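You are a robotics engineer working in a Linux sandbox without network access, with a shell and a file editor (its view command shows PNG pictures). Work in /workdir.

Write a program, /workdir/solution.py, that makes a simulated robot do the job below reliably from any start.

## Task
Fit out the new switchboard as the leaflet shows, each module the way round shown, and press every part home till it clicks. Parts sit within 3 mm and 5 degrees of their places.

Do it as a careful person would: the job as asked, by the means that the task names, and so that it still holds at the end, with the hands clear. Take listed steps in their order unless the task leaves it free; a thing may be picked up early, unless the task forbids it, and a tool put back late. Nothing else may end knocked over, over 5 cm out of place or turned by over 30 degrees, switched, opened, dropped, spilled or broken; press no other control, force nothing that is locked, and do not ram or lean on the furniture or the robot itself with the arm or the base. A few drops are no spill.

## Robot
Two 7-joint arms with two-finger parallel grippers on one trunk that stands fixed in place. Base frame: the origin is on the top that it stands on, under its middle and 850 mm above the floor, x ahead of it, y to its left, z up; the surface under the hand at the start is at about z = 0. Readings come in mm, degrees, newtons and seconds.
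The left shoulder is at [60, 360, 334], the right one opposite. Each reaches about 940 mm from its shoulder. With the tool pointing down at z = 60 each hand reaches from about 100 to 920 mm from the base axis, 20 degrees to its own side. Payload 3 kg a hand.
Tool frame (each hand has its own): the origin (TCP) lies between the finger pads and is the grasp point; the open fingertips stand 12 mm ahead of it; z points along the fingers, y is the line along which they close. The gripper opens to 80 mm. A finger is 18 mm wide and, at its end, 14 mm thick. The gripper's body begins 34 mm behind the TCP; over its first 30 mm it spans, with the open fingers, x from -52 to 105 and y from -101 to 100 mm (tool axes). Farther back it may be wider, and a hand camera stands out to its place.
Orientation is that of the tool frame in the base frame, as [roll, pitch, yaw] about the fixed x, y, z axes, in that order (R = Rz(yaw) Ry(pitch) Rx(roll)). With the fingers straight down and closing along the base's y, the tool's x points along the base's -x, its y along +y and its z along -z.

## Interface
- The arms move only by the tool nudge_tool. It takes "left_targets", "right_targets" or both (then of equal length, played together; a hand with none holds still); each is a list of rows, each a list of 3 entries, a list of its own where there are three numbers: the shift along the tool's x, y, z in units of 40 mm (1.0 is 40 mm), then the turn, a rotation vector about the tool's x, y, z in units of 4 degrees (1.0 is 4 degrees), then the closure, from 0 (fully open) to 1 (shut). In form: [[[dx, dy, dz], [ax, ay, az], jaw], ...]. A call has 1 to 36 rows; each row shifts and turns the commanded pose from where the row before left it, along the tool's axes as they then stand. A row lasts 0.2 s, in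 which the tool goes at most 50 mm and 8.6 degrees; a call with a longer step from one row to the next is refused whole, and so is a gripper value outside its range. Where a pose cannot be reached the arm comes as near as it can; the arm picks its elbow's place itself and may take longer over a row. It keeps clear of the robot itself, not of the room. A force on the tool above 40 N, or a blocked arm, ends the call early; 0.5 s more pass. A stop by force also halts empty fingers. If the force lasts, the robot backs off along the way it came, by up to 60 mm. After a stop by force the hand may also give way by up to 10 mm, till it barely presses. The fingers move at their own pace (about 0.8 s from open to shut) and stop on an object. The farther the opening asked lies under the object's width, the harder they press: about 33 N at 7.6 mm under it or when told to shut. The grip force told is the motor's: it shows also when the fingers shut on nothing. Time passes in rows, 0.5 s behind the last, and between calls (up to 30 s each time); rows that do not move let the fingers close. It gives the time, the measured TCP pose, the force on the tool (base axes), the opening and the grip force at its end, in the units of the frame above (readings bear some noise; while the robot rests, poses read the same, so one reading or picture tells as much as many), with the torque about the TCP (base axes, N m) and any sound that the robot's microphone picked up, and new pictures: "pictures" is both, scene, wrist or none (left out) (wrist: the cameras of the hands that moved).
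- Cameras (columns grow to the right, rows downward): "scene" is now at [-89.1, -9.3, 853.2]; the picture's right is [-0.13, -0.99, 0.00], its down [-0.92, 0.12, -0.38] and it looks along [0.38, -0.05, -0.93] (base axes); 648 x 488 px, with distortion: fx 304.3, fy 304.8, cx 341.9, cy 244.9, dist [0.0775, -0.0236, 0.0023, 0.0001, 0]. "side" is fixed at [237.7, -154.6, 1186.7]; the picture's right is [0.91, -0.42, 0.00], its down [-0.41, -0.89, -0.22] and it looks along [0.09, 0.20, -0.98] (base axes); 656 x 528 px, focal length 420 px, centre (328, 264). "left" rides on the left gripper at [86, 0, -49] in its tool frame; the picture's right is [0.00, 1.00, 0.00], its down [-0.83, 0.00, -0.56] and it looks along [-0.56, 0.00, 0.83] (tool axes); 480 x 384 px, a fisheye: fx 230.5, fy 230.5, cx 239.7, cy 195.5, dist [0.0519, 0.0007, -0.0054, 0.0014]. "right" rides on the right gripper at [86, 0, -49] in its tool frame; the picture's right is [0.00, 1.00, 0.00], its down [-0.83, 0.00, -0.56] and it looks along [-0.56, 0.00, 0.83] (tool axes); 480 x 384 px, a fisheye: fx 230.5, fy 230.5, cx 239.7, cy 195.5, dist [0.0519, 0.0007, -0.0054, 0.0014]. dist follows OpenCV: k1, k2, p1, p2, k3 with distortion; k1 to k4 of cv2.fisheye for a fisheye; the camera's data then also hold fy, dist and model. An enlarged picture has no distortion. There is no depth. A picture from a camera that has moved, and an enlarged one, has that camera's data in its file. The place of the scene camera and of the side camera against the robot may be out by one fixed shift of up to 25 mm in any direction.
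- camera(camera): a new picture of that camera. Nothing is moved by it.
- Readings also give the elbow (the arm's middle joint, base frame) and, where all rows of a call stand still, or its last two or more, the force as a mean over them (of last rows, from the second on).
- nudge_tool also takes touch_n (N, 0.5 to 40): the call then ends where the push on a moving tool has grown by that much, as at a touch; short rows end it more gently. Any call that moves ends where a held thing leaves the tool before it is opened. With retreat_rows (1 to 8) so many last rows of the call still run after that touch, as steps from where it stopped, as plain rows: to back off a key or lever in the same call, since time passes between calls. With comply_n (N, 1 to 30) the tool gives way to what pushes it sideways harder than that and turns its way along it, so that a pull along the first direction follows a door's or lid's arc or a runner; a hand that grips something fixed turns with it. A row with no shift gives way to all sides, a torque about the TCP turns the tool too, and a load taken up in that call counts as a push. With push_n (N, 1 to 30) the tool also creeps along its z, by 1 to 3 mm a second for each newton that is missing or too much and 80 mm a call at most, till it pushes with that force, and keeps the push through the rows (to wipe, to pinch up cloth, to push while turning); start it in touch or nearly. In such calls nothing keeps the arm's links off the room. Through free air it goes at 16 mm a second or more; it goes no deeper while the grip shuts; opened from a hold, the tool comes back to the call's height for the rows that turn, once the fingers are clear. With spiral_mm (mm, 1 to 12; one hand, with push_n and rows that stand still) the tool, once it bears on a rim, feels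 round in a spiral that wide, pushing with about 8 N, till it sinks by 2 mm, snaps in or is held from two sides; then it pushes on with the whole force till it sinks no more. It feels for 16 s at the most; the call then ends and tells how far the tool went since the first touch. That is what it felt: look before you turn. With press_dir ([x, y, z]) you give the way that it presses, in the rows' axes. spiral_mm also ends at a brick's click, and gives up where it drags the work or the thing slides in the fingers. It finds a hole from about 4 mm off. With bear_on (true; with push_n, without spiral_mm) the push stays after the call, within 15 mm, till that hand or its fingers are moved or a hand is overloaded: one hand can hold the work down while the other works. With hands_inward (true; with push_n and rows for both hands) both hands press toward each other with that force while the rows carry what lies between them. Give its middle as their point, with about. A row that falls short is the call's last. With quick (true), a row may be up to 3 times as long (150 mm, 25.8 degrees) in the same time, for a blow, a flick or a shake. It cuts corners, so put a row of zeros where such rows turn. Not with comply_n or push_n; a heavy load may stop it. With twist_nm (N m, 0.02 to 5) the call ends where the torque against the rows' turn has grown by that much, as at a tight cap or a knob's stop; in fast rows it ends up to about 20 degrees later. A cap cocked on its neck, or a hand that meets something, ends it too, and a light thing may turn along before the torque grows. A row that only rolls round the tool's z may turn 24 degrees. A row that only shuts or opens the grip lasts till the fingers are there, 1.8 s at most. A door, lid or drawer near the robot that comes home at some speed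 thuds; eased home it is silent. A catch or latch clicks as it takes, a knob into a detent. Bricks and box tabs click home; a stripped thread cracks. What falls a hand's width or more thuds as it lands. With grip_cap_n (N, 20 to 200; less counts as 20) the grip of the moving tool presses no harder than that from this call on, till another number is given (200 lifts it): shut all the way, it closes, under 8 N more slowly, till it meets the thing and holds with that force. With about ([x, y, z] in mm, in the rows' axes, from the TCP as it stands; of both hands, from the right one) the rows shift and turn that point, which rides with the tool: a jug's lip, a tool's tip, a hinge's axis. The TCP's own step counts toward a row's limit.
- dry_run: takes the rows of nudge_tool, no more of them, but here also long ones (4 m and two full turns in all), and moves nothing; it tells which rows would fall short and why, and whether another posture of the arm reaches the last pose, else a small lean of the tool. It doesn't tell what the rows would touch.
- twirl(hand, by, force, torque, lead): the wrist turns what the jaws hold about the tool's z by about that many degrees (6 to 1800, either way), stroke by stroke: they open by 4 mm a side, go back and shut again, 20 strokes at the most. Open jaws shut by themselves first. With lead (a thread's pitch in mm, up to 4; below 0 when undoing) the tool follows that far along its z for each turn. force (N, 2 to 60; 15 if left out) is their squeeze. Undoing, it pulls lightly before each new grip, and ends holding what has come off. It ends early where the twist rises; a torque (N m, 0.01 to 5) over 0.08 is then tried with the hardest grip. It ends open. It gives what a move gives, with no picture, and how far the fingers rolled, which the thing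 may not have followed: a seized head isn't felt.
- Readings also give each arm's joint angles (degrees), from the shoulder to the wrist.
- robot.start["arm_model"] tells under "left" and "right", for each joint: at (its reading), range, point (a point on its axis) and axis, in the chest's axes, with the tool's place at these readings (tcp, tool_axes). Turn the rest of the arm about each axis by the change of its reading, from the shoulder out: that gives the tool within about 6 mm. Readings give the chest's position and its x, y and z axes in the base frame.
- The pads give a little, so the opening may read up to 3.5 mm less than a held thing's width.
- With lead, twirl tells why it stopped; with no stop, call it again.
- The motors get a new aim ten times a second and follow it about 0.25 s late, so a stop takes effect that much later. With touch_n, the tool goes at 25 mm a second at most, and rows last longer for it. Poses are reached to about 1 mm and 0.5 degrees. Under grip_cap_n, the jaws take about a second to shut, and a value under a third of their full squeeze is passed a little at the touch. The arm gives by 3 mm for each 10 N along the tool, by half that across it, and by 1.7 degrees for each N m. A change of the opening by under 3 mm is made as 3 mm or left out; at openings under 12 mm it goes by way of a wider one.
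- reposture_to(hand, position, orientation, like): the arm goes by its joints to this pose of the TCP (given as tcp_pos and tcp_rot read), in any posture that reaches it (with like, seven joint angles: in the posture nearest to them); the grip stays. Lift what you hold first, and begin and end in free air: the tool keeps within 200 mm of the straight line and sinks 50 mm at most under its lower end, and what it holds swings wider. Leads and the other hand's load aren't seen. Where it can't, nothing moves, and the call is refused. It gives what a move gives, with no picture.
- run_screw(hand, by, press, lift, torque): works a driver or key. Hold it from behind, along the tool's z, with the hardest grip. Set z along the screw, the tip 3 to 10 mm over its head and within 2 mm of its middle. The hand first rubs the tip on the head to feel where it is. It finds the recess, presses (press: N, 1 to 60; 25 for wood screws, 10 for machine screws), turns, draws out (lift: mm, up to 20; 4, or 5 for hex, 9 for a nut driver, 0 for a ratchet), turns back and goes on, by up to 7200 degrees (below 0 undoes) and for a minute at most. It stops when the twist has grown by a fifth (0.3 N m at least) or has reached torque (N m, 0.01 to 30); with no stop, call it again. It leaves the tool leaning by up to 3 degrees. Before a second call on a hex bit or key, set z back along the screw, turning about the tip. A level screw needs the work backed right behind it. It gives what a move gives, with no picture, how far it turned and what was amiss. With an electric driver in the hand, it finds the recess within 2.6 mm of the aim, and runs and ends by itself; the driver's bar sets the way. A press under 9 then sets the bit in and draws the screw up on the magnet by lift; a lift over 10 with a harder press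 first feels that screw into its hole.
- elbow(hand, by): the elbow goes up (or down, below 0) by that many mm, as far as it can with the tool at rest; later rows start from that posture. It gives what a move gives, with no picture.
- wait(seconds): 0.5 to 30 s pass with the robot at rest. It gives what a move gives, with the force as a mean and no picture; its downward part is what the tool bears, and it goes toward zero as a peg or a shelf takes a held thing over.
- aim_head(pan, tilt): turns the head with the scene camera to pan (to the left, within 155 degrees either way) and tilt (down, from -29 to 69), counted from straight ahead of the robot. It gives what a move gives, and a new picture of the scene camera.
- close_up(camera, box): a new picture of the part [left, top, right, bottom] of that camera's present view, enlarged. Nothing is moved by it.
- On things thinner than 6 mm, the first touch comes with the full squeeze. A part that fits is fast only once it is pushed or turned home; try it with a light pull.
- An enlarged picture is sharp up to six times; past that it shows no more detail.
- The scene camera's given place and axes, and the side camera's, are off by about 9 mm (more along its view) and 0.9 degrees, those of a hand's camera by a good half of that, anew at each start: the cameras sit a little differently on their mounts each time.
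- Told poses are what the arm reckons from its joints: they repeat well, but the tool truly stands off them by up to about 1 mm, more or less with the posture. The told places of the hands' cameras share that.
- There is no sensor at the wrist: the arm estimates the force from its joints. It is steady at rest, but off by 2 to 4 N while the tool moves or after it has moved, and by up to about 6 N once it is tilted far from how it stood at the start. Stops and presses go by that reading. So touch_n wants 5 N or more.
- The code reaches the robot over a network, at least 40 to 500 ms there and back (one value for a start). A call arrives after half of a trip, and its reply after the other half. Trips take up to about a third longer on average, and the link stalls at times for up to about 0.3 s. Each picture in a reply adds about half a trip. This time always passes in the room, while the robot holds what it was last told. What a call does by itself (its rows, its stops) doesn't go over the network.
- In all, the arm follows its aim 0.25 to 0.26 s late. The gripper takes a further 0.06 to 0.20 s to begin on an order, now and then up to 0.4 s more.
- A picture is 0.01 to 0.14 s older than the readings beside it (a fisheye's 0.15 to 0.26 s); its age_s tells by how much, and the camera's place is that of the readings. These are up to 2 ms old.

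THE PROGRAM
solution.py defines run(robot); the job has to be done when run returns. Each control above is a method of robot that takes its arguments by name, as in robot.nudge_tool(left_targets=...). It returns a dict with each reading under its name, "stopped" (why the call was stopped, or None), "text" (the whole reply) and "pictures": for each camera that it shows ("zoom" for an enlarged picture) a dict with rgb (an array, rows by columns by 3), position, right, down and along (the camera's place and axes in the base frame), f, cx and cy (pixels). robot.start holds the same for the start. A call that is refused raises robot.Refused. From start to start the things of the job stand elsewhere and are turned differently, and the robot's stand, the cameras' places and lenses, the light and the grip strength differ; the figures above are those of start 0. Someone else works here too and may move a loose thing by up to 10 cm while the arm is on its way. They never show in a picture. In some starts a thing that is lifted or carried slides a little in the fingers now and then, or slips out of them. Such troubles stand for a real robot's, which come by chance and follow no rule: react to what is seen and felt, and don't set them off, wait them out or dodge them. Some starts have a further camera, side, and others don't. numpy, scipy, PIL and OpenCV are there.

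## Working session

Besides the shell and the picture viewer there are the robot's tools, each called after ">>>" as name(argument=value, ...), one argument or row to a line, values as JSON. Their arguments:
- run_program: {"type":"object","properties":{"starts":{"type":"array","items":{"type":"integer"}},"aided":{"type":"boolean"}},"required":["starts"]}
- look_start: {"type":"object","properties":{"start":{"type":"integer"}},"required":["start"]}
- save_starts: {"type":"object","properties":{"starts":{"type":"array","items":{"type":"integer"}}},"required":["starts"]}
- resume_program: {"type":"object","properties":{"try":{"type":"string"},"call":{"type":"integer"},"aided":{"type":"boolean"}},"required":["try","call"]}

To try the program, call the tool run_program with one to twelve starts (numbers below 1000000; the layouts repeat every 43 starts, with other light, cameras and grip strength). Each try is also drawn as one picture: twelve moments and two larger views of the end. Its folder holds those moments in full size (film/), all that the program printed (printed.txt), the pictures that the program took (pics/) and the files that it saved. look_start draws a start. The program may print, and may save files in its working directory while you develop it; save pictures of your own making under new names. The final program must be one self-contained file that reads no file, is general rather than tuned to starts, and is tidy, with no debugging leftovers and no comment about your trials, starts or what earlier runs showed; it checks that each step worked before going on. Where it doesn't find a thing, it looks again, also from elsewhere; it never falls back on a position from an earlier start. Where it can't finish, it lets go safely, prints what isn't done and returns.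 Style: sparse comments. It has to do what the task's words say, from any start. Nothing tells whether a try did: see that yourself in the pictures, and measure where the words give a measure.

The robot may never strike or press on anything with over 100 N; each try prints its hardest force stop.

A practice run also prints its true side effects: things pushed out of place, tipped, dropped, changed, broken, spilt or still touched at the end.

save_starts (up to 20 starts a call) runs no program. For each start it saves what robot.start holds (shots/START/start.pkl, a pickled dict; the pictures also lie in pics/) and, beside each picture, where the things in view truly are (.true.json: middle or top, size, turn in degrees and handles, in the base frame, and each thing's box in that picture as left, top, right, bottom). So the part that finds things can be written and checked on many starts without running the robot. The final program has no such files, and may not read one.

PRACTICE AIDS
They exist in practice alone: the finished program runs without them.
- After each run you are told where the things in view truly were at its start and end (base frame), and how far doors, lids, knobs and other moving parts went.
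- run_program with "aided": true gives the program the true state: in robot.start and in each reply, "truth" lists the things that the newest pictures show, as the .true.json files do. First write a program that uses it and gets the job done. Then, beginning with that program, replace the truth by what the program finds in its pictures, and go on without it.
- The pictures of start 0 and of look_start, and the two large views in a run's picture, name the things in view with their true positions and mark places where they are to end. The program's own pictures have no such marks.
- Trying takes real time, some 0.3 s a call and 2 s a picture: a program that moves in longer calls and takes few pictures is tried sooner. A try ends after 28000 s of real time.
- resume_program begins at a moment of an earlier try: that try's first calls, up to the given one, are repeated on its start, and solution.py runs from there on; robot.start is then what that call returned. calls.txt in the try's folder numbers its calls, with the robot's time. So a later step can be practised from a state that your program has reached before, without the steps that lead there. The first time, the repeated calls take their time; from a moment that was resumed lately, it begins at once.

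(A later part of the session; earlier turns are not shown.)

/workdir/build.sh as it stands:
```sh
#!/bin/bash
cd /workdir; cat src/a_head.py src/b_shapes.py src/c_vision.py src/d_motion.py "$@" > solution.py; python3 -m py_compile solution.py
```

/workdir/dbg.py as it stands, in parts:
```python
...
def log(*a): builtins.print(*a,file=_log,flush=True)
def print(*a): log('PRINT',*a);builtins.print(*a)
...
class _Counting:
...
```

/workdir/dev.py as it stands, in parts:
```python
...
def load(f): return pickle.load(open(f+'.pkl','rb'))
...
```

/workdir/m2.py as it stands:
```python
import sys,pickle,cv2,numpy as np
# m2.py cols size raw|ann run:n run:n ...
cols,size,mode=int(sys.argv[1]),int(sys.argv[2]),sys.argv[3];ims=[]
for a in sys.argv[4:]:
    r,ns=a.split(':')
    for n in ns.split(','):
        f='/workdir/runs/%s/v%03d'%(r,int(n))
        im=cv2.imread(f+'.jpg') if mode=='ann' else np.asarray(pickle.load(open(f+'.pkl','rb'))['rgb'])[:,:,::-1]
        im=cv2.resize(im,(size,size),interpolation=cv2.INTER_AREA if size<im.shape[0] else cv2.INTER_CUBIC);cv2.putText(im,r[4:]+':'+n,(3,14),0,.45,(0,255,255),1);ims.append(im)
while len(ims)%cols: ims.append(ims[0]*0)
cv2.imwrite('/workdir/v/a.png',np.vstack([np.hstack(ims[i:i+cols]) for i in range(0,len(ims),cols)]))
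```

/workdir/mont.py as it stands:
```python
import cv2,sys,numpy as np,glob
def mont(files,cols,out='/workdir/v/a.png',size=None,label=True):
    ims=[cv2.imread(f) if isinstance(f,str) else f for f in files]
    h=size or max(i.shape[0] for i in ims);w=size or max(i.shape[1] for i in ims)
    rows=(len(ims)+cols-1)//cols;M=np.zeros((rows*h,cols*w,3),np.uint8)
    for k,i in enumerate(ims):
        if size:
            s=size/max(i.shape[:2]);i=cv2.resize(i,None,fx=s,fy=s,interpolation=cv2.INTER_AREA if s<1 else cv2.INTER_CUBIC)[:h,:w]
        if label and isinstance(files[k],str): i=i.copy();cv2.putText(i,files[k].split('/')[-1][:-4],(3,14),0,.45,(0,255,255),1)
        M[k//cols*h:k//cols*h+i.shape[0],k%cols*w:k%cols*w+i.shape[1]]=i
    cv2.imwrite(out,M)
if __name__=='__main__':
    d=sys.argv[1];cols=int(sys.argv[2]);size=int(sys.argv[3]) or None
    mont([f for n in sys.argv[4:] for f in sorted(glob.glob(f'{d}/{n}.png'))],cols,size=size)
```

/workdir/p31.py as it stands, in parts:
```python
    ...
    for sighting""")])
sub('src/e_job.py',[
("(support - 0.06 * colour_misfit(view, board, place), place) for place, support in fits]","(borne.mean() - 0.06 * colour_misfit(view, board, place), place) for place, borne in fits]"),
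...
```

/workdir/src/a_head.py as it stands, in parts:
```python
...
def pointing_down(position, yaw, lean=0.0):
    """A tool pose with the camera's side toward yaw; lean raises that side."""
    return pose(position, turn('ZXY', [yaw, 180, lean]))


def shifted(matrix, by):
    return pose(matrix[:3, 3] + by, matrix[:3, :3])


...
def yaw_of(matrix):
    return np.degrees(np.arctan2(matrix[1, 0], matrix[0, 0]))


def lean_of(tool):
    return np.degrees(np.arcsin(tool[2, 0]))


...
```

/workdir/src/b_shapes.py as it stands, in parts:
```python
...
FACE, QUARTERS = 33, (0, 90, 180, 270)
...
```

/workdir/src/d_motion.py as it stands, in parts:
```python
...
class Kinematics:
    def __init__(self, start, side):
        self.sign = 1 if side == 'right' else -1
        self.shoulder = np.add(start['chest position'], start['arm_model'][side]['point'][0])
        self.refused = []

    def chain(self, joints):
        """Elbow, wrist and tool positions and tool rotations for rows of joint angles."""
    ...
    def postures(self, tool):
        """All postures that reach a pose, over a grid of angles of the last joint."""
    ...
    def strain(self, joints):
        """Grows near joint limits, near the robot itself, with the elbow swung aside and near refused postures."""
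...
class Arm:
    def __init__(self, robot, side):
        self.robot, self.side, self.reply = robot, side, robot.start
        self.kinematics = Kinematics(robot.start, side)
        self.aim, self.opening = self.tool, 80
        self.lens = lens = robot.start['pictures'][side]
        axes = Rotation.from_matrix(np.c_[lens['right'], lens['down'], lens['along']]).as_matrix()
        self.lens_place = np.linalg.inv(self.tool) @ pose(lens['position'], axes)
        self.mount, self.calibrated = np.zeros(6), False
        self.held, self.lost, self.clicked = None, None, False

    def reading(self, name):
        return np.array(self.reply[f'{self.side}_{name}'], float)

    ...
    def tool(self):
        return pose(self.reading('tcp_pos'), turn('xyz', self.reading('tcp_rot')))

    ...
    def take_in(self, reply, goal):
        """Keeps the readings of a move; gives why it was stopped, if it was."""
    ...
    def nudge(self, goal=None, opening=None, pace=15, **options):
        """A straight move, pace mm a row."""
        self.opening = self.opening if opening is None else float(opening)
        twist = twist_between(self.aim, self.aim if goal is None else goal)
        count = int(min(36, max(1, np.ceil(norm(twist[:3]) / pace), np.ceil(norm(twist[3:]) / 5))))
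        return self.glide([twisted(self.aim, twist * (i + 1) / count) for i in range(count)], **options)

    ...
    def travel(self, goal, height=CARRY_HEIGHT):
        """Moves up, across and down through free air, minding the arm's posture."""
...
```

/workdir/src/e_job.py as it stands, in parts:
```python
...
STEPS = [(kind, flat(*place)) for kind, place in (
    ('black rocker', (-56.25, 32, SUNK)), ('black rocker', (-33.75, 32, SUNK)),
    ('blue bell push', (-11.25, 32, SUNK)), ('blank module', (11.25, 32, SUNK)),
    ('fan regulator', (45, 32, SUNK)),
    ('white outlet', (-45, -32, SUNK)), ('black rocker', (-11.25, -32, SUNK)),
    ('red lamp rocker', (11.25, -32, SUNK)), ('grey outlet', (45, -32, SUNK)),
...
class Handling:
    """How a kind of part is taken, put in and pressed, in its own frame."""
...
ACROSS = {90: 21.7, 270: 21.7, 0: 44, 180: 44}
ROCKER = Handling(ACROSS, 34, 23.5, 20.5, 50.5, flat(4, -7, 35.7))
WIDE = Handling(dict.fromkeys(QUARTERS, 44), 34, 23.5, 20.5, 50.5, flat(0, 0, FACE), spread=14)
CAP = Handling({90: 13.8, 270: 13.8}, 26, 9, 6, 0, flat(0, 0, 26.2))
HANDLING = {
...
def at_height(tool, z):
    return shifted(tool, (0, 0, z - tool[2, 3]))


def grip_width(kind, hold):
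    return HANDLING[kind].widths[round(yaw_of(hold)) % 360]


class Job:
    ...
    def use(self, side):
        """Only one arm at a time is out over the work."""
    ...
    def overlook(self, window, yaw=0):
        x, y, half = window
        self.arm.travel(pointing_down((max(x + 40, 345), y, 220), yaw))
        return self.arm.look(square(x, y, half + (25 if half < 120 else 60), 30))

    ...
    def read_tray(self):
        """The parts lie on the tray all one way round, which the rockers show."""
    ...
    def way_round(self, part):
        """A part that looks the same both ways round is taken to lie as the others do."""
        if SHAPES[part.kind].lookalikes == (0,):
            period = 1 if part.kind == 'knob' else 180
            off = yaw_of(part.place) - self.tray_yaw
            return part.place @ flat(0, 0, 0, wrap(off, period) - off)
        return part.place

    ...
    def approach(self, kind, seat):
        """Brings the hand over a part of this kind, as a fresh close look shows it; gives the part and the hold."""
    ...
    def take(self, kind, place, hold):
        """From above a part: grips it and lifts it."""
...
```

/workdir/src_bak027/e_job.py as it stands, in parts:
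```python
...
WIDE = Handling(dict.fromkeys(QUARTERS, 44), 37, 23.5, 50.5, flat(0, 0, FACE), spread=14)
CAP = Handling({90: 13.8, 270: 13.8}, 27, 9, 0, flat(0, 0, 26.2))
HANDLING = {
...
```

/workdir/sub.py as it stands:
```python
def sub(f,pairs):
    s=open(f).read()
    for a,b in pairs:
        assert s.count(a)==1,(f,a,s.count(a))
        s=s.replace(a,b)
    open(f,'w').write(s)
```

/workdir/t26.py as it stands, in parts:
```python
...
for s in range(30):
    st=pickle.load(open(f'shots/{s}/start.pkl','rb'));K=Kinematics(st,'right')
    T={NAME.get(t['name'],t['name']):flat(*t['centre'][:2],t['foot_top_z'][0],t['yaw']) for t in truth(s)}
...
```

View /workdir/start0/pics/000_side.png

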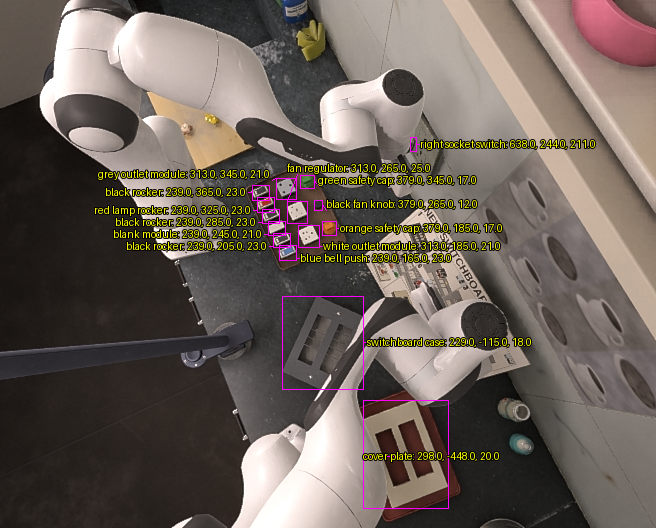

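View /workdir/start0/pics/000_scene.png

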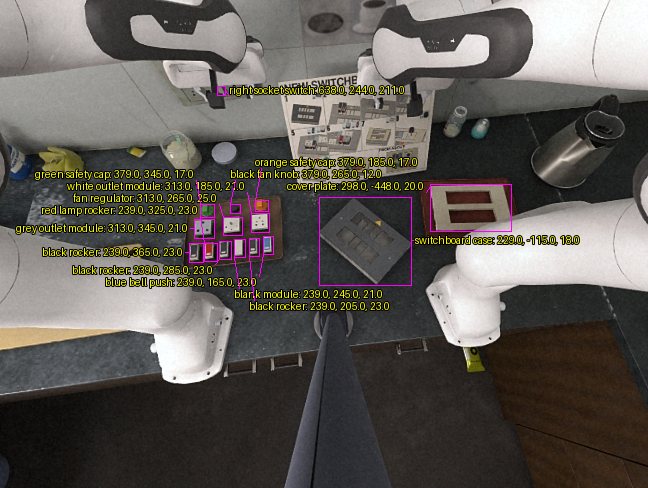

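```bash
cd /workdir && ls shots | tr '\n' ' '; ls shots/1 shots/1/pics; python3 - <<'E'
import json,glob
d=json.load(open(sorted(glob.glob('shots/1/pics/*scene*.true.json'))[0]))
print(type(d)); 
for t in (d if isinstance(d,list) else d['things']): print({k:v for k,v in t.items() if k not in('box',)})
E
```

```text
0 1 10 11 12 13 14 15 16 17 18 19 2 20 21 22 23 24 25 26 27 28 29 3 4 5 6 7 8 9 shots/1:
pics
start.pkl

shots/1/pics:
000_left.json
000_left.png
000_left.true.json
000_right.json
000_right.png
000_right.true.json
000_scene.json
000_scene.png
000_scene.true.json
000_side.json
000_side.png
000_side.true.json
<class 'dict'>
{'name': 'switchboard case', 'centre': [271.0, 1.0, 18.0], 'size': [222.0, 152.0, 36.0], 'yaw': -18.0, 'tilt': 0, 'foot_top_z': [0.0, 36.0]}
{'name': 'black rocker', 'centre': [233.0, 335.0, 23.0], 'size': [22.0, 44.0, 37.0], 'yaw': -90.0, 'tilt': 0, 'foot_top_z': [4.0, 41.0]}
{'name': 'black rocker', 'centre': [233.0, 415.0, 23.0], 'size': [22.0, 44.0, 37.0], 'yaw': -90.0, 'tilt': 0, 'foot_top_z': [4.0, 41.0]}
{'name': 'blue bell push', 'centre': [234.0, 215.0, 23.0], 'size': [22.0, 44.0, 37.0], 'yaw': -90.0, 'tilt': 0, 'foot_top_z': [4.0, 41.0]}
{'name': 'blank module', 'centre': [234.0, 295.0, 21.0], 'size': [22.0, 44.0, 33.0], 'yaw': -90.0, 'tilt': 0, 'foot_top_z': [4.0, 37.0]}
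{'name': 'fan regulator', 'centre': [307.0, 315.0, 25.0], 'size': [44.0, 44.0, 42.0], 'yaw': -90.0, 'tilt': 0, 'foot_top_z': [4.0, 47.0]}
{'name': 'white outlet module', 'centre': [308.0, 235.0, 21.0], 'size': [44.0, 44.0, 33.0], 'yaw': -90.0, 'tilt': 0, 'foot_top_z': [4.0, 37.0]}
{'name': 'black rocker', 'centre': [234.0, 255.0, 23.0], 'size': [22.0, 44.0, 37.0], 'yaw': -90.0, 'tilt': 0, 'foot_top_z': [4.0, 41.0]}
{'name': 'red lamp rocker', 'centre': [233.0, 375.0, 23.0], 'size': [22.0, 44.0, 37.0], 'yaw': -90.0, 'tilt': 0, 'foot_top_z': [4.0, 41.0]}
{'name': 'grey outlet module', 'centre': [307.0, 395.0, 21.0], 'size': [44.0, 44.0, 33.0], 'yaw': -90.0, 'tilt': 0, 'foot_top_z': [4.0, 37.0]}
{'name': 'black fan knob', 'centre': [373.0, 315.0, 12.0], 'size': [26.0, 26.0, 16.0], 'yaw': -90.0, 'tilt': 0, 'foot_top_z': [4.0, 20.0]}
{'name': 'green safety cap', 'centre': [373.0, 395.0, 17.0], 'size': [40.0, 40.0, 26.0], 'yaw': -90.0, 'tilt': 0, 'foot_top_z': [4.0, 31.0]}
{'name': 'cover plate', 'centre': [252.0, -345.0, 20.0], 'size': [222.0, 152.0, 8.0], 'yaw': -82.0, 'tilt': 0, 'foot_top_z': [16.0, 24.0]}
{'name': 'orange safety cap', 'centre': [374.0, 235.0, 17.0], 'size': [40.0, 40.0, 26.0], 'yaw': -90.0, 'tilt': 0, 'foot_top_z': [4.0, 31.0]}
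{'name': 'sink light switch', 'centre': [638.0, 350.0, 268.0], 'handles': [[632.0, 349.0, 255.0]], 'moves': 'turns', 'axis': [0.0, -1.0, 0.1], 'pivot': [640.0, 350.0, 268.0], 'now': -7.0, 'shut_open': [-7.0, 7.0]}
{'name': 'ceiling light switch', 'centre': [638.0, 374.0, 265.0], 'handles': [[636.0, 373.0, 252.0]], 'moves': 'turns', 'axis': [0.0, -1.0, 0.1], 'pivot': [640.0, 374.0, 265.0], 'now': 7.0, 'shut_open': [-7.0, 7.0]}
```

```bash
cd /workdir && cat > t40.py <<'E'
import json,glob,cv2,numpy as np,pickle
ims=[]
for s in range(30):
    d=json.load(open(f'shots/{s}/pics/000_scene.true.json'))['things']
    g=lambda n:[t for t in d if t['name']==n]
    c=g('switchboard case')[0];cv=g('cover plate');sm=[t for t in d if 'size' in t and t['size'][0]<50 and t['size'][1]<50 and t['centre'][2]<30]
    P=np.array([t['centre'] for t in sm])
    print(s,'case',c['centre'][:2],c['yaw'],'tray x',P[:,0].min(),P[:,0].max(),'y',P[:,1].min(),P[:,1].max(),'cover',cv and cv[0]['centre'][:2])
    p=pickle.load(open(f'shots/{s}/start.pkl','rb'))['pictures']['scene']
    R=np.c_[p['right'],p['down'],p['along']]
    x,y=np.meshgrid(np.arange(650,-50,-3.),np.arange(900,-600,-3.),indexing='ij')
    L=(np.dstack([x,y,0*x]).reshape(-1,3)-p['position'])@R
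    px,_=cv2.projectPoints(L,np.zeros(3),np.zeros(3),np.array([[p['f'],0,p['cx']],[0,p.get('fy',p['f']),p['cy']],[0,0,1]]),np.array(p.get('dist',[0]*5),float))
    im=cv2.remap(np.asarray(p['rgb'])[:,:,::-1].copy(),px.reshape(*x.shape,2).astype(np.float32),None,cv2.INTER_LINEAR)
    for yy in range(-600,901,300): cv2.line(im,((900-yy)//3,0),((900-yy)//3,8),(0,255,255))
    for xx in range(0,601,100): cv2.line(im,(0,(650-xx)//3),(8,(650-xx)//3),(0,255,255))
    cv2.putText(im,str(s),(12,22),0,.5,(0,255,255));ims.append(im)
cv2.imwrite('v/a.png',np.vstack([np.hstack(ims[i:i+3]) for i in range(0,15,3)]))
E
python3 t40.py
```

```text
0 case [229.0, -115.0] -139.0 tray x 239.0 379.0 y 165.0 365.0 cover [298.0, -448.0]
1 case [271.0, 1.0] -18.0 tray x 233.0 374.0 y 215.0 415.0 cover [252.0, -345.0]
2 case [219.0, 32.0] -115.0 tray x 239.0 379.0 y 265.0 465.0 cover [250.0, -337.0]
3 case [260.0, 10.0] 20.0 tray x 239.0 379.0 y 215.0 415.0 cover [289.0, -334.0]
4 case [251.0, -4.0] 33.0 tray x 232.0 378.0 y 223.0 423.0 cover [273.0, -359.0]
5 case [262.0, -23.0] 77.0 tray x 228.0 372.0 y 208.0 408.0 cover [347.0, -392.0]
6 case [230.0, -60.0] 133.0 tray x 234.0 382.0 y 221.0 421.0 cover [306.0, -393.0]
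7 case [226.0, -3.0] 133.0 tray x 239.0 379.0 y 215.0 415.0 cover [284.0, -330.0]
8 case [221.0, -140.0] 10.0 tray x 239.0 379.0 y 215.0 415.0 cover [314.0, -394.0]
9 case [291.0, -50.0] 111.0 tray x 233.0 386.0 y 217.0 416.0 cover [291.0, -358.0]
10 case [253.0, 13.0] 146.0 tray x 232.0 373.0 y 227.0 427.0 cover [283.0, -383.0]
11 case [213.0, -80.0] -27.0 tray x 229.0 379.0 y 210.0 410.0 cover [250.0, -392.0]
12 case [244.0, -89.0] 69.0 tray x 230.0 379.0 y 227.0 427.0 cover [299.0, -396.0]
13 case [266.0, -26.0] -136.0 tray x 224.0 375.0 y 214.0 413.0 cover [343.0, -394.0]
14 case [270.0, -81.0] 90.0 tray x 233.0 376.0 y 209.0 409.0 cover [275.0, -387.0]
15 case [303.0, -53.0] -102.0 tray x 227.0 370.0 y 159.0 359.0 cover [300.0, -381.0]
16 case [235.0, 20.0] 119.0 tray x 234.0 381.0 y 256.0 456.0 cover [349.0, -352.0]
17 case [240.0, -10.0] 143.0 tray x 239.0 379.0 y 215.0 415.0 cover [291.0, -350.0]
18 case [246.0, -85.0] 121.0 tray x 238.0 383.0 y 228.0 428.0 cover [316.0, -387.0]
19 case [251.0, 46.0] 170.0 tray x 239.0 379.0 y 265.0 465.0 cover [263.0, -269.0]
20 case [232.0, -27.0] 43.0 tray x 223.0 370.0 y 207.0 406.0 cover [290.0, -383.0]
21 case [279.0, -99.0] 101.0 tray x 238.0 382.0 y 208.0 408.0 cover [286.0, -393.0]
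22 case [270.0, 21.0] -47.0 tray x 239.0 379.0 y 215.0 415.0 cover [292.0, -380.0]
23 case [263.0, -100.0] -149.0 tray x 235.0 375.0 y 165.0 365.0 cover [304.0, -400.0]
24 case [259.0, -47.0] -23.0 tray x 239.0 379.0 y 210.0 415.0 cover [280.0, -403.0]
25 case [254.0, -49.0] -51.0 tray x 239.0 379.0 y 215.0 415.0 cover [300.0, -372.0]
26 case [272.0, 12.0] 149.0 tray x 243.0 383.0 y 256.0 456.0 cover [264.0, -316.0]
27 case [289.0, -142.0] 54.0 tray x 239.0 379.0 y 115.0 315.0 cover [301.0, -500.0]
28 case [252.0, -22.0] -16.0 tray x 239.0 379.0 y 165.0 365.0 cover [273.0, -420.0]
29 case [285.0, 26.0] -22.0 tray x 229.0 377.0 y 224.0 424.0 cover [264.0, -398.0]
```

View /workdir/v/a.png

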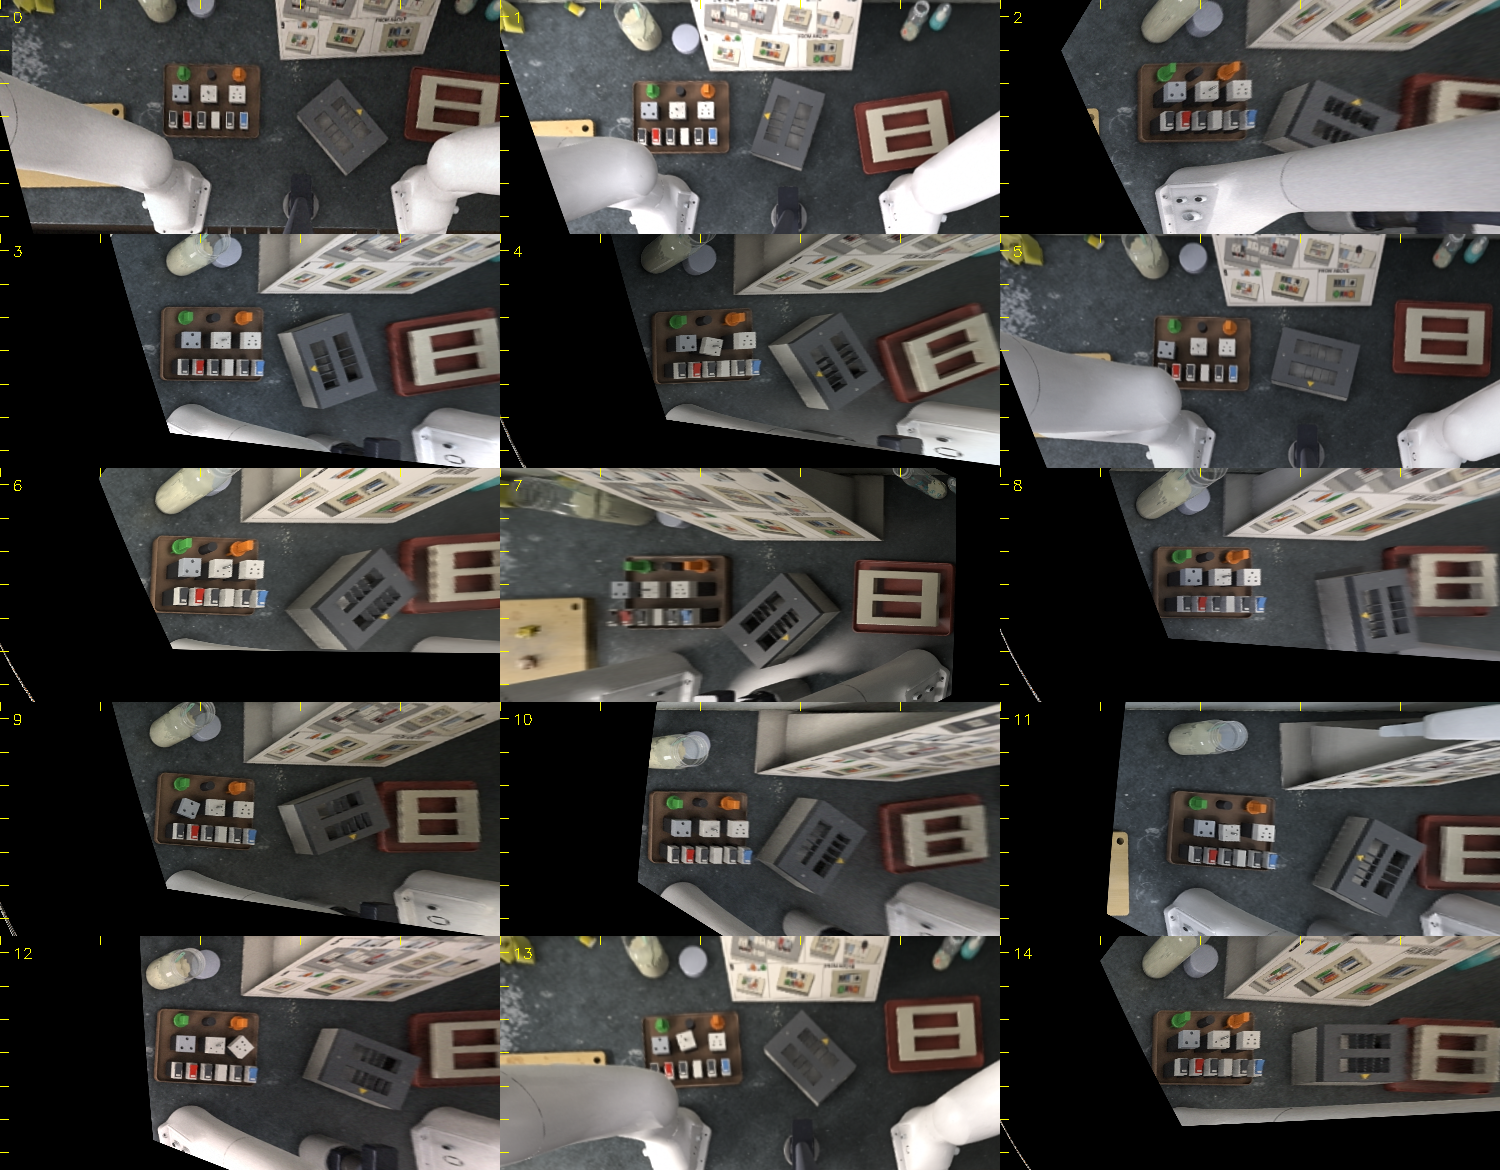

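```bash
cd /workdir && cat > t41.py <<'E'
import pickle
for f in ('a_head','b_shapes','c_vision','d_motion'): exec(open(f'src/{f}.py').read())
np.set_printoptions(precision=0,suppress=True,linewidth=200)
st=pickle.load(open('shots/1/start.pkl','rb'));K=Kinematics(st,'left')
for xy in (380,560),(400,640),(380,720):
  for lean in 60,75:
    out=[]
    for yaw in range(-180,180,30):
        T=pointing_down((*xy,35),yaw,lean);P=K.postures(T)
        if not len(P): out.append(f'{yaw}:-');continue
        s=K.strain(P);q=P[s.argmin()];e,w,_,_=K.chain(q)
        out.append(f'{yaw}:{s.min():.0f}/w{w[0,2]:.0f}')
    print(xy,lean,*out)
E
python3 t41.py
```

```text
(380, 560) 60 -180:0/w214 -150:0/w215 -120:0/w214 -90:0/w212 -60:1/w213 -30:31/w214 0:21/w215 30:- 60:356/w177 90:90/w214 120:1/w213 150:0/w212
(380, 560) 75 -180:1/w173 -150:1/w174 -120:1/w173 -90:0/w172 -60:0/w172 -30:22/w174 0:17/w173 30:174/w159 60:482/w162 90:2/w174 120:1/w173 150:0/w172
(400, 640) 60 -180:0/w212 -150:1/w215 -120:1/w214 -90:0/w212 -60:0/w211 -30:21/w212 0:3/w214 30:- 60:57/w213 90:1/w214 120:2/w212 150:0/w211
(400, 640) 75 -180:1/w171 -150:3/w173 -120:2/w173 -90:1/w170 -60:0/w170 -30:3/w172 0:2/w174 30:106/w168 60:118/w165 90:1/w173 120:2/w172 150:1/w169
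(380, 720) 60 -180:1/w211 -150:1/w214 -120:2/w214 -90:1/w212 -60:0/w209 -30:0/w210 0:2/w212 30:47/w215 60:312/w215 90:1/w213 120:7/w210 150:0/w209
(380, 720) 75 -180:3/w168 -150:6/w172 -120:7/w173 -90:3/w169 -60:1/w168 -30:0/w170 0:1/w173 30:27/w173 60:96/w170 90:1/w173 120:0/w171 150:1/w168
```

```bash
cd /workdir && python3 - <<'E'
from sub import sub
sub('src/e_job.py',[("ROCKER = Handling(ACROSS, 34,","ROCKER = Handling(ACROSS, 36.5,"),("dict.fromkeys(QUARTERS, 44), 34,","dict.fromkeys(QUARTERS, 44), 36.5,"),("Handling(ACROSS, 34, 23.5","Handling(ACROSS, 36.5, 23.5"),("270: 13.8}, 26,","270: 13.8}, 27,")])
E
cat > e9.py <<'E'
def run(robot):
    job=Job(_Counting(robot));job.use('left');job.read_tray();arm=job.arm
    for lean in 45,60,70,80,-10,-20,-30:
        g=pointing_down((390,640,100),-90,lean)
        arm.travel(pointing_down((390,640,140),-90));arm.nudge(shifted(g,(0,0,40)),opening=50);arm.nudge(g)
        s=arm.nudge(at_height(g,10),pace=3,touch_n=8)
        log('lean',lean,arm.tool[:3,3],round(lean_of(arm.tool),1),arm.reading('wrist_force'),arm.reading('torque'),arm.reading('joint angles'),s)
        if lean==70: robot.camera(camera='scene')
        arm.nudge(shifted(g,(0,0,40)));arm.nudge(pointing_down((390,640,140),-90))
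    i=0
    for kind,seat in STEPS:
        if kind=='cover plate': continue
        part,hold=job.approach(kind,seat);job.take(kind,job.way_round(part),hold)
        x,y=340+75*(i%3),580+80*(i//3);i+=1
        g=pointing_down((x,y-60,110),yaw_of(arm.aim));arm.travel(g);arm.held=None
        d=arm.aim[:3,:3].T@[0,20,0]/40;w=grip_width(kind,hold)
        arm.take_in(robot.nudge_tool(left_targets=[[d.tolist(),[0,0,0],1-(w-6)/80 if k<1 else 1-(w+12)/80] for k in range(5)]),shifted(g,(0,100,0)));arm.opening=w+12
    for x,y in (400,600),(400,760):
        job.overlook((x,y,100))
E
./build.sh src/e_job.py dbg.py e9.py
```

```text
(no output)
```

>>> run_program(
  starts=[3,4],
)

```text
start 3: the program ran to its end; ended at 817 s after 441 calls; force stops 0; side effects: none; picture: runs/034_start3/film.png
truly, at the start (base frame, mm): switchboard case middle [260.0, 10.0, 18.0], turned 20.0 degrees; black rocker middle [239.0, 335.0, 23.0], turned -90.0 degrees; black rocker middle [239.0, 415.0, 23.0], turned -90.0 degrees; blue bell push middle [239.0, 215.0, 23.0], turned -90.0 degrees; blank module middle [239.0, 295.0, 21.0], turned -90.0 degrees; fan regulator middle [313.0, 315.0, 25.0], turned -90.0 degrees; white outlet module middle [313.0, 235.0, 21.0], turned -90.0 degrees; black rocker middle [239.0, 255.0, 23.0], turned -90.0 degrees; red lamp rocker middle [239.0, 375.0, 23.0], turned -90.0 degrees; grey outlet module middle [313.0, 395.0, 21.0], turned -90.0 degrees; black fan knob middle [379.0, 315.0, 12.0], turned -90.0 degrees; green safety cap middle [379.0, 395.0, 17.0], turned -90.0 degrees; cover plate middle [289.0, -334.0, 20.0], turned -80.0 degrees; orange safety cap middle [379.0, 235.0, 17.0], turned -90.0 degrees; switchboard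 leaflet middle [549.0, -33.0, 133.0], turned -90.0 degrees; ceiling light switch middle [638.0, 374.0, 265.0], turned to 7.0 degrees (shut -7.0, open 7.0)
truly, at the end (base frame, mm): switchboard case middle [260.0, 10.0, 18.0], turned 20.0 degrees; black rocker middle [335.0, 755.0, 11.0], turned -99.0 degrees; black rocker middle [595.0, 568.0, 17.0], turned 145.0 degrees; blue bell push middle [496.0, 553.0, 19.0], turned -62.0 degrees; blank module middle [441.0, 709.0, 10.0], turned 82.0 degrees; fan regulator middle [362.0, 609.0, 20.0], turned 119.0 degrees; white outlet module middle [521.0, 634.0, 17.0], turned -118.0 degrees; black rocker middle [351.0, 541.0, 19.0], turned -86.0 degrees; red lamp rocker middle [481.0, 585.0, 19.0], turned 38.0 degrees; grey outlet module middle [492.0, 711.0, 17.0], turned -79.0 degrees; black fan knob middle [313.0, 792.0, 8.0], turned -28.0 degrees; green safety cap middle [415.0, 776.0, 13.0], turned -89.0 degrees; cover plate middle [289.0, -334.0, 20.0], turned -80.0 degrees; orange safety cap middle [334.0, 888.0, 14.0], turned 99.0 degrees; soap dispenser pump middle [580.0, 955.0, 158.0], slid to -0.0 (shut 0.0, open 13.0); yellow rag middle [593.0, 834.0, 17.0], its own corners [[566.0, 843.0, 1.0], [605.0, 786.0, 1.0], [620.0, 858.0, 1.0], [590.0, 900.0, 5.0]], 24% lying open
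truly, parts that move: ceiling light switch turns from -7 (shut) to 7 (open) degrees: 7 at the start, 7 to 7 on the way, 7 at the end; sink light switch turns from -7 (shut) to 7 (open) degrees: -7 at the start, -7 to -7 on the way, -7 at the end; right socket switch turns from -7 (shut) to 7 (open) degrees: -7 at the start, -7 to -7 on the way, -7 at the end; kettle lid turns from 0 (shut) to 80 (open) degrees: -0 at the start, -0 to -0 on the way, -0 at the end; soap dispenser pump slides from 0 (shut) to 13 (open) mm: -0 at the start, -0 to -0 on the way, -0 at the end

start 4: the program crashed; ended at 1019 s after 454 calls; force stops 0; side effects: none; picture: runs/034_start4/film.png
truly, at the start (base frame, mm): switchboard case middle [251.0, -4.0, 18.0], turned 33.0 degrees; black rocker middle [234.0, 343.0, 23.0], turned -88.0 degrees; black rocker middle [232.0, 423.0, 23.0], turned -88.0 degrees; blue bell push middle [238.0, 223.0, 23.0], turned -88.0 degrees; blank module middle [236.0, 303.0, 21.0], turned -88.0 degrees; fan regulator middle [297.0, 337.0, 25.0], turned -11.0 degrees; white outlet module middle [312.0, 246.0, 21.0], turned -88.0 degrees; black rocker middle [237.0, 263.0, 23.0], turned -88.0 degrees; red lamp rocker middle [233.0, 383.0, 23.0], turned -88.0 degrees; grey outlet module middle [306.0, 406.0, 21.0], turned -88.0 degrees; black fan knob middle [375.0, 328.0, 12.0], turned -88.0 degrees; green safety cap middle [372.0, 408.0, 17.0], turned -88.0 degrees; cover plate middle [273.0, -359.0, 20.0], turned -69.0 degrees; orange safety cap middle [378.0, 248.0, 17.0], turned -88.0 degrees; ceiling light switch middle [638.0, 374.0, 265.0], turned to 7.0 degrees (shut -7.0, open 7.0); sink light switch middle [638.0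, 350.0, 268.0], turned to -7.0 degrees (shut -7.0, open 7.0)
truly, at the end (base frame, mm): switchboard case middle [251.0, -4.0, 18.0], turned 33.0 degrees; black rocker middle [484.0, 691.0, 11.0], turned 113.0 degrees; black rocker middle [478.0, 459.0, 11.0], turned 169.0 degrees; blue bell push middle [491.0, 550.0, 19.0], turned -88.0 degrees; blank module middle [404.0, 648.0, 21.0], turned -127.0 degrees; fan regulator middle [450.0, 503.0, 21.0], turned 127.0 degrees; white outlet module middle [494.0, 605.0, 17.0], turned -54.0 degrees; black rocker middle [305.0, 491.0, 11.0], turned -119.0 degrees; red lamp rocker middle [490.0, 734.0, 17.0], turned 85.0 degrees; grey outlet module middle [439.0, 635.0, 21.0], turned 60.0 degrees; black fan knob middle [375.0, 328.0, 12.0], turned -88.0 degrees; green safety cap middle [372.0, 408.0, 17.0], turned -88.0 degrees; cover plate middle [273.0, -359.0, 20.0], turned -69.0 degrees; orange safety cap middle [378.0, 248.0, 17.0], turned -88.0 degrees; brown tray middle [301.0, 325.0, 6.0], turned -88.0 degrees; jar lid middle [553.0, 336.0, 7.0], turned -99.0 degrees
truly, parts that move: ceiling light switch turns from -7 (shut) to 7 (open) degrees: 7 at the start, 7 to 7 on the way, 7 at the end; sink light switch turns from -7 (shut) to 7 (open) degrees: -7 at the start, -7 to -7 on the way, -7 at the end; right socket switch turns from -7 (shut) to 7 (open) degrees: -7 at the start, -7 to -7 on the way, -7 at the end; kettle lid turns from 0 (shut) to 80 (open) degrees: -0 at the start, -0 to -0 on the way, -0 at the end; soap dispenser pump slides from 0 (shut) to 13 (open) mm: -0 at the start, -0 to -0 on the way, -0 at the end; left socket switch turns from -7 (shut) to 7 (open) degrees: -7 at the start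, -7 to -7 on the way, -7 at the end
Traceback (most recent call last):
  File "solution.py", line 1370, in run
    part,hold=job.approach(kind,seat);job.take(kind,job.way_round(part),hold)
                                      ~~~~~~~~^^^^^^^^^^^^^^^^^^^^^^^^^^^^^^^
  File "solution.py", line 1075, in take
    raise Trouble(f'the fingers met something beside the {kind}')
<run_path>.Trouble: the fingers met something beside the knob
```

```bash
cd /workdir && grep -h "^lean\|^\[v.*lean" runs/034_start3/log.txt | cut -c1-220; tail -12 runs/034_start4/log.txt | cut -c1-220; ls runs/034_start3/*.pkl | tail -3; grep -n "knob" runs/034_start3/log.txt | cut -c1-200 | tail -3
```

```text
lean 45 [390.1 640.5  14.6] 45.1 [-1.4 -1.   3.3] [ 0.03 -0.19  0.05] [-55.2  36.    4.9 121.3  27.1  63.   18.2] stopped in row 30 (left hand): the force on the tool changed by as much as was asked; the commanded pose n
lean 60 [390.2 639.8  22.2] 59.9 [-1.9 -0.8  1.4] [ 0.08 -0.1   0.08] [-57.7  43.    4.2 111.5  28.8  80.2  16.8] stopped in row 28 (left hand): the force on the tool changed by as much as was asked; the commanded pose n
lean 70 [389.8 640.9  33.2] 69.9 [-2.2 -0.7  1.6] [ 0.27 -0.1   0.  ] [-59.8  47.8   4.6 104.7  29.5  91.8  17.1] stopped in row 24 (left hand): the force on the tool changed by as much as was asked; the commanded pose n
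lean 80 [390.2 640.4  43.1] 80.0 [-2.1 -0.6  2.8] [ 0.17 -0.03  0.14] [-62.4  53.1   6.   98.4  30.5 102.3  18.6] stopped in row 21 (left hand): the force on the tool changed by as much as was asked; the commanded pose n
lean -10 [390.3 640.7  13.3] -9.9 [0.3 2.2 2.3] [-0.36  0.19  0.1 ] [-35.   25.6 -10.8 145.9 -49.9   3.1  95.4] stopped in row 30 (left hand): the force on the tool changed by as much as was asked; the commanded pose now
lean -20 [389.7 640.4  14.6] -19.9 [1.9 2.9 0.5] [-0.31  0.38  0.12] [  2.7  34.4 -44.2 146.9 -55.   -8.3 111.8] stopped in row 30 (left hand): the force on the tool changed by as much as was asked; the commanded pose no
lean -30 [389.9 639.   14.8] -30.0 [1.6 2.1 1. ] [-0.15  0.31  0.1 ] [ 13.6  40.3 -31.8 151.   36.9 -15.9  42.9] stopped in row 31 (left hand): the force on the tool changed by as much as was asked; the commanded pose no
REFUSED [-30.  -1.  87. 158. 128.  -4. -96.] [308. 137. 118.]
[v014] [v015] [v016] [v017] [v018] [v019] [v020] [v021] [v022] close black rocker [230.13 287.92   4.  ] -91.7 sup 0.86 ev 44 cost 198 hold 90
  lower end [-0.13  0.08 -0.7 ] [-2.   0.8  0.6]
  gripped 21.1 34.8
[v023] close red lamp rocker [233.22 383.09   4.  ] -88.3 sup 0.78 ev 39 cost 175 hold 90
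  lower end [-0.12  0.41 -0.6 ] [-1.6 -0.8  0.9]
  gripped 21.1 34.9
[v024] [v025] [v026] [v027] [v028] [v029] [v030] [v031] [v032] [v033] [v034] [v035] [v036] [v037] [v038] [v039] [v040] [v041] [v042] [v043] [v044] [v045] [v046] [v047] [v048] [v049] [v050] [v051] [v052] [v053] [v054] [v0
  lower end [ 0.22 -0.03 -0.4 ] [-1.4  0.4 -1. ]
  gripped 43.5 34.9
[v074] close knob [374.93 327.49   4.  ] -172.5 sup 0.64 ev 7 cost 151 hold 0
  lower end [ 0.47 -0.39  3.2 ] [-0.1 -0.7  1.6]
runs/034_start3/v029.pkl
runs/034_start3/v030.pkl
runs/034_start3/v031.pkl
3:[v005] [v006] [v007] [('black rocker', [239.0, 416.0], -90, 0.7), ('red lamp rocker', [239.0, 376.0], -90, 0.63), ('grey outlet', [312.0, 395.0], -90, 0.56), ('green cap', [378.0, 395.0], -90, 0.56)
42:[v025] [v026] [v027] close knob [379.03 314.9    4.  ] -45.0 sup 0.69 ev 9 cost 131 hold -90
```

```bash
cd /workdir && tail -5 runs/034_start4/calls.txt | cut -c1-400; tail -5 runs/034_start4/joints.txt; python3 m2.py 3 500 raw 034_start3:30,31 034_start4:74
```

```text
446 1012.1 s nudge_tool
447 1013.2 s nudge_tool
448 1015.0 s nudge_tool
449 1017.9 s nudge_tool
450 1019.2 s nudge_tool
413 [307. 406.  73.] 0 [-40.  15.  39. 153. 149. -18.  30.] gap [116.] None
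414 [306. 406.  52.] 0 [-31.  17.  31. 154. 142. -14.  37.] gap [134.] None
415 [307. 406.  40.] 0 [-24.  19.  25. 154. 140. -12.  41.] gap [138.] None
416 [307. 406.  40.] 0 [-24.  19.  25. 154. 140. -12.  41.] gap [138.] None
417 [306. 406.  72.] 0 [-41.  15.  39. 153. 148. -18.  30.] gap [115.] None
```

View /workdir/v/a.png

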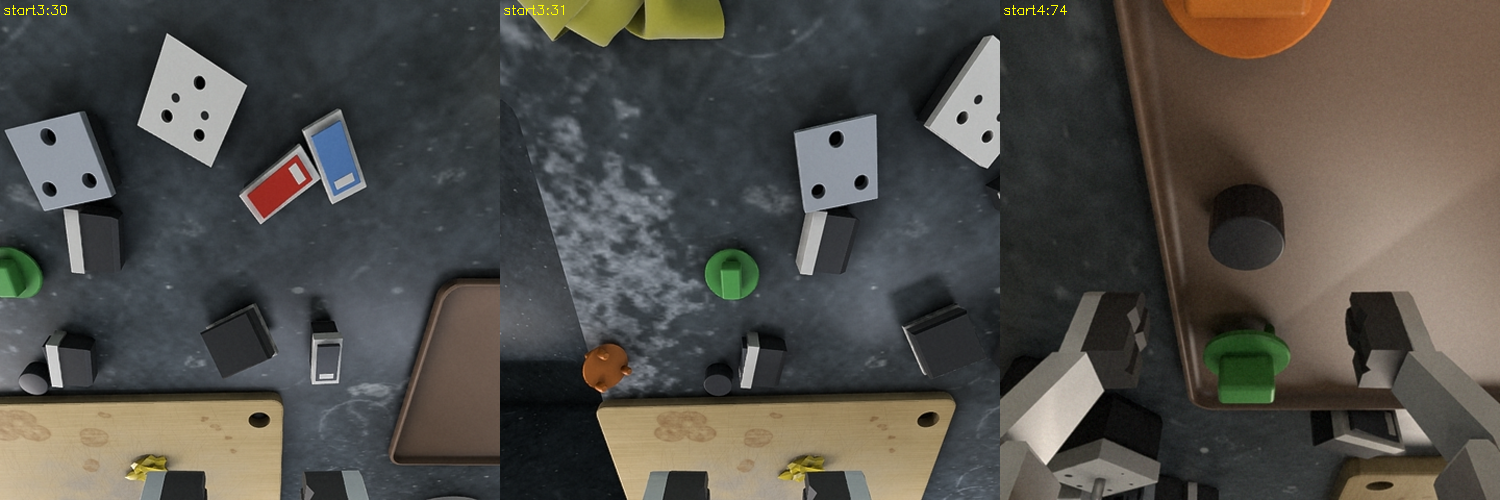

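```bash
cd /workdir && cp -r src src_bak033 && python3 - <<'E'
from dev import *
import pickle
p=pickle.load(open('runs/034_start3/v030.pkl','rb'));im=np.asarray(p['rgb']);print(im.shape)
s=im.shape[0]/500
for n,(x,y) in dict(body_side=(103,240),head_side=(73,240),foot=(238,340),white=(200,60),body2=(72,358)).items(): print(n,im[int(y*s)-2:int(y*s)+3,int(x*s)-2:int(x*s)+3].mean((0,1)))
a=cv2.resize(im[int(190*s):int(420*s),:int(360*s)],None,fx=2.5,fy=2.5,interpolation=cv2.INTER_CUBIC)
p=pickle.load(open('runs/034_start3/v031.pkl','rb'));im=np.asarray(p['rgb'])
b=cv2.resize(im[int(190*s):int(420*s),int(60*s):int(60*s)+int(360*s)],None,fx=2.5,fy=2.5,interpolation=cv2.INTER_CUBIC)
o=np.vstack([a,b]);o=(255*(o/255)**.6).astype(np.uint8)
cv2.imwrite('v/a.png',cv2.resize(o,None,fx=1000/o.shape[1],fy=1000/o.shape[1])[:,:,::-1])
E
```

```text
(480, 480, 3)
body_side [52.36 53.72 56.  ]
head_side [186.64 187.52 185.84]
foot [44.96 46.4  48.08]
white [180.52 182.2  180.32]
body2 [65.24 66.6  69.16]
```

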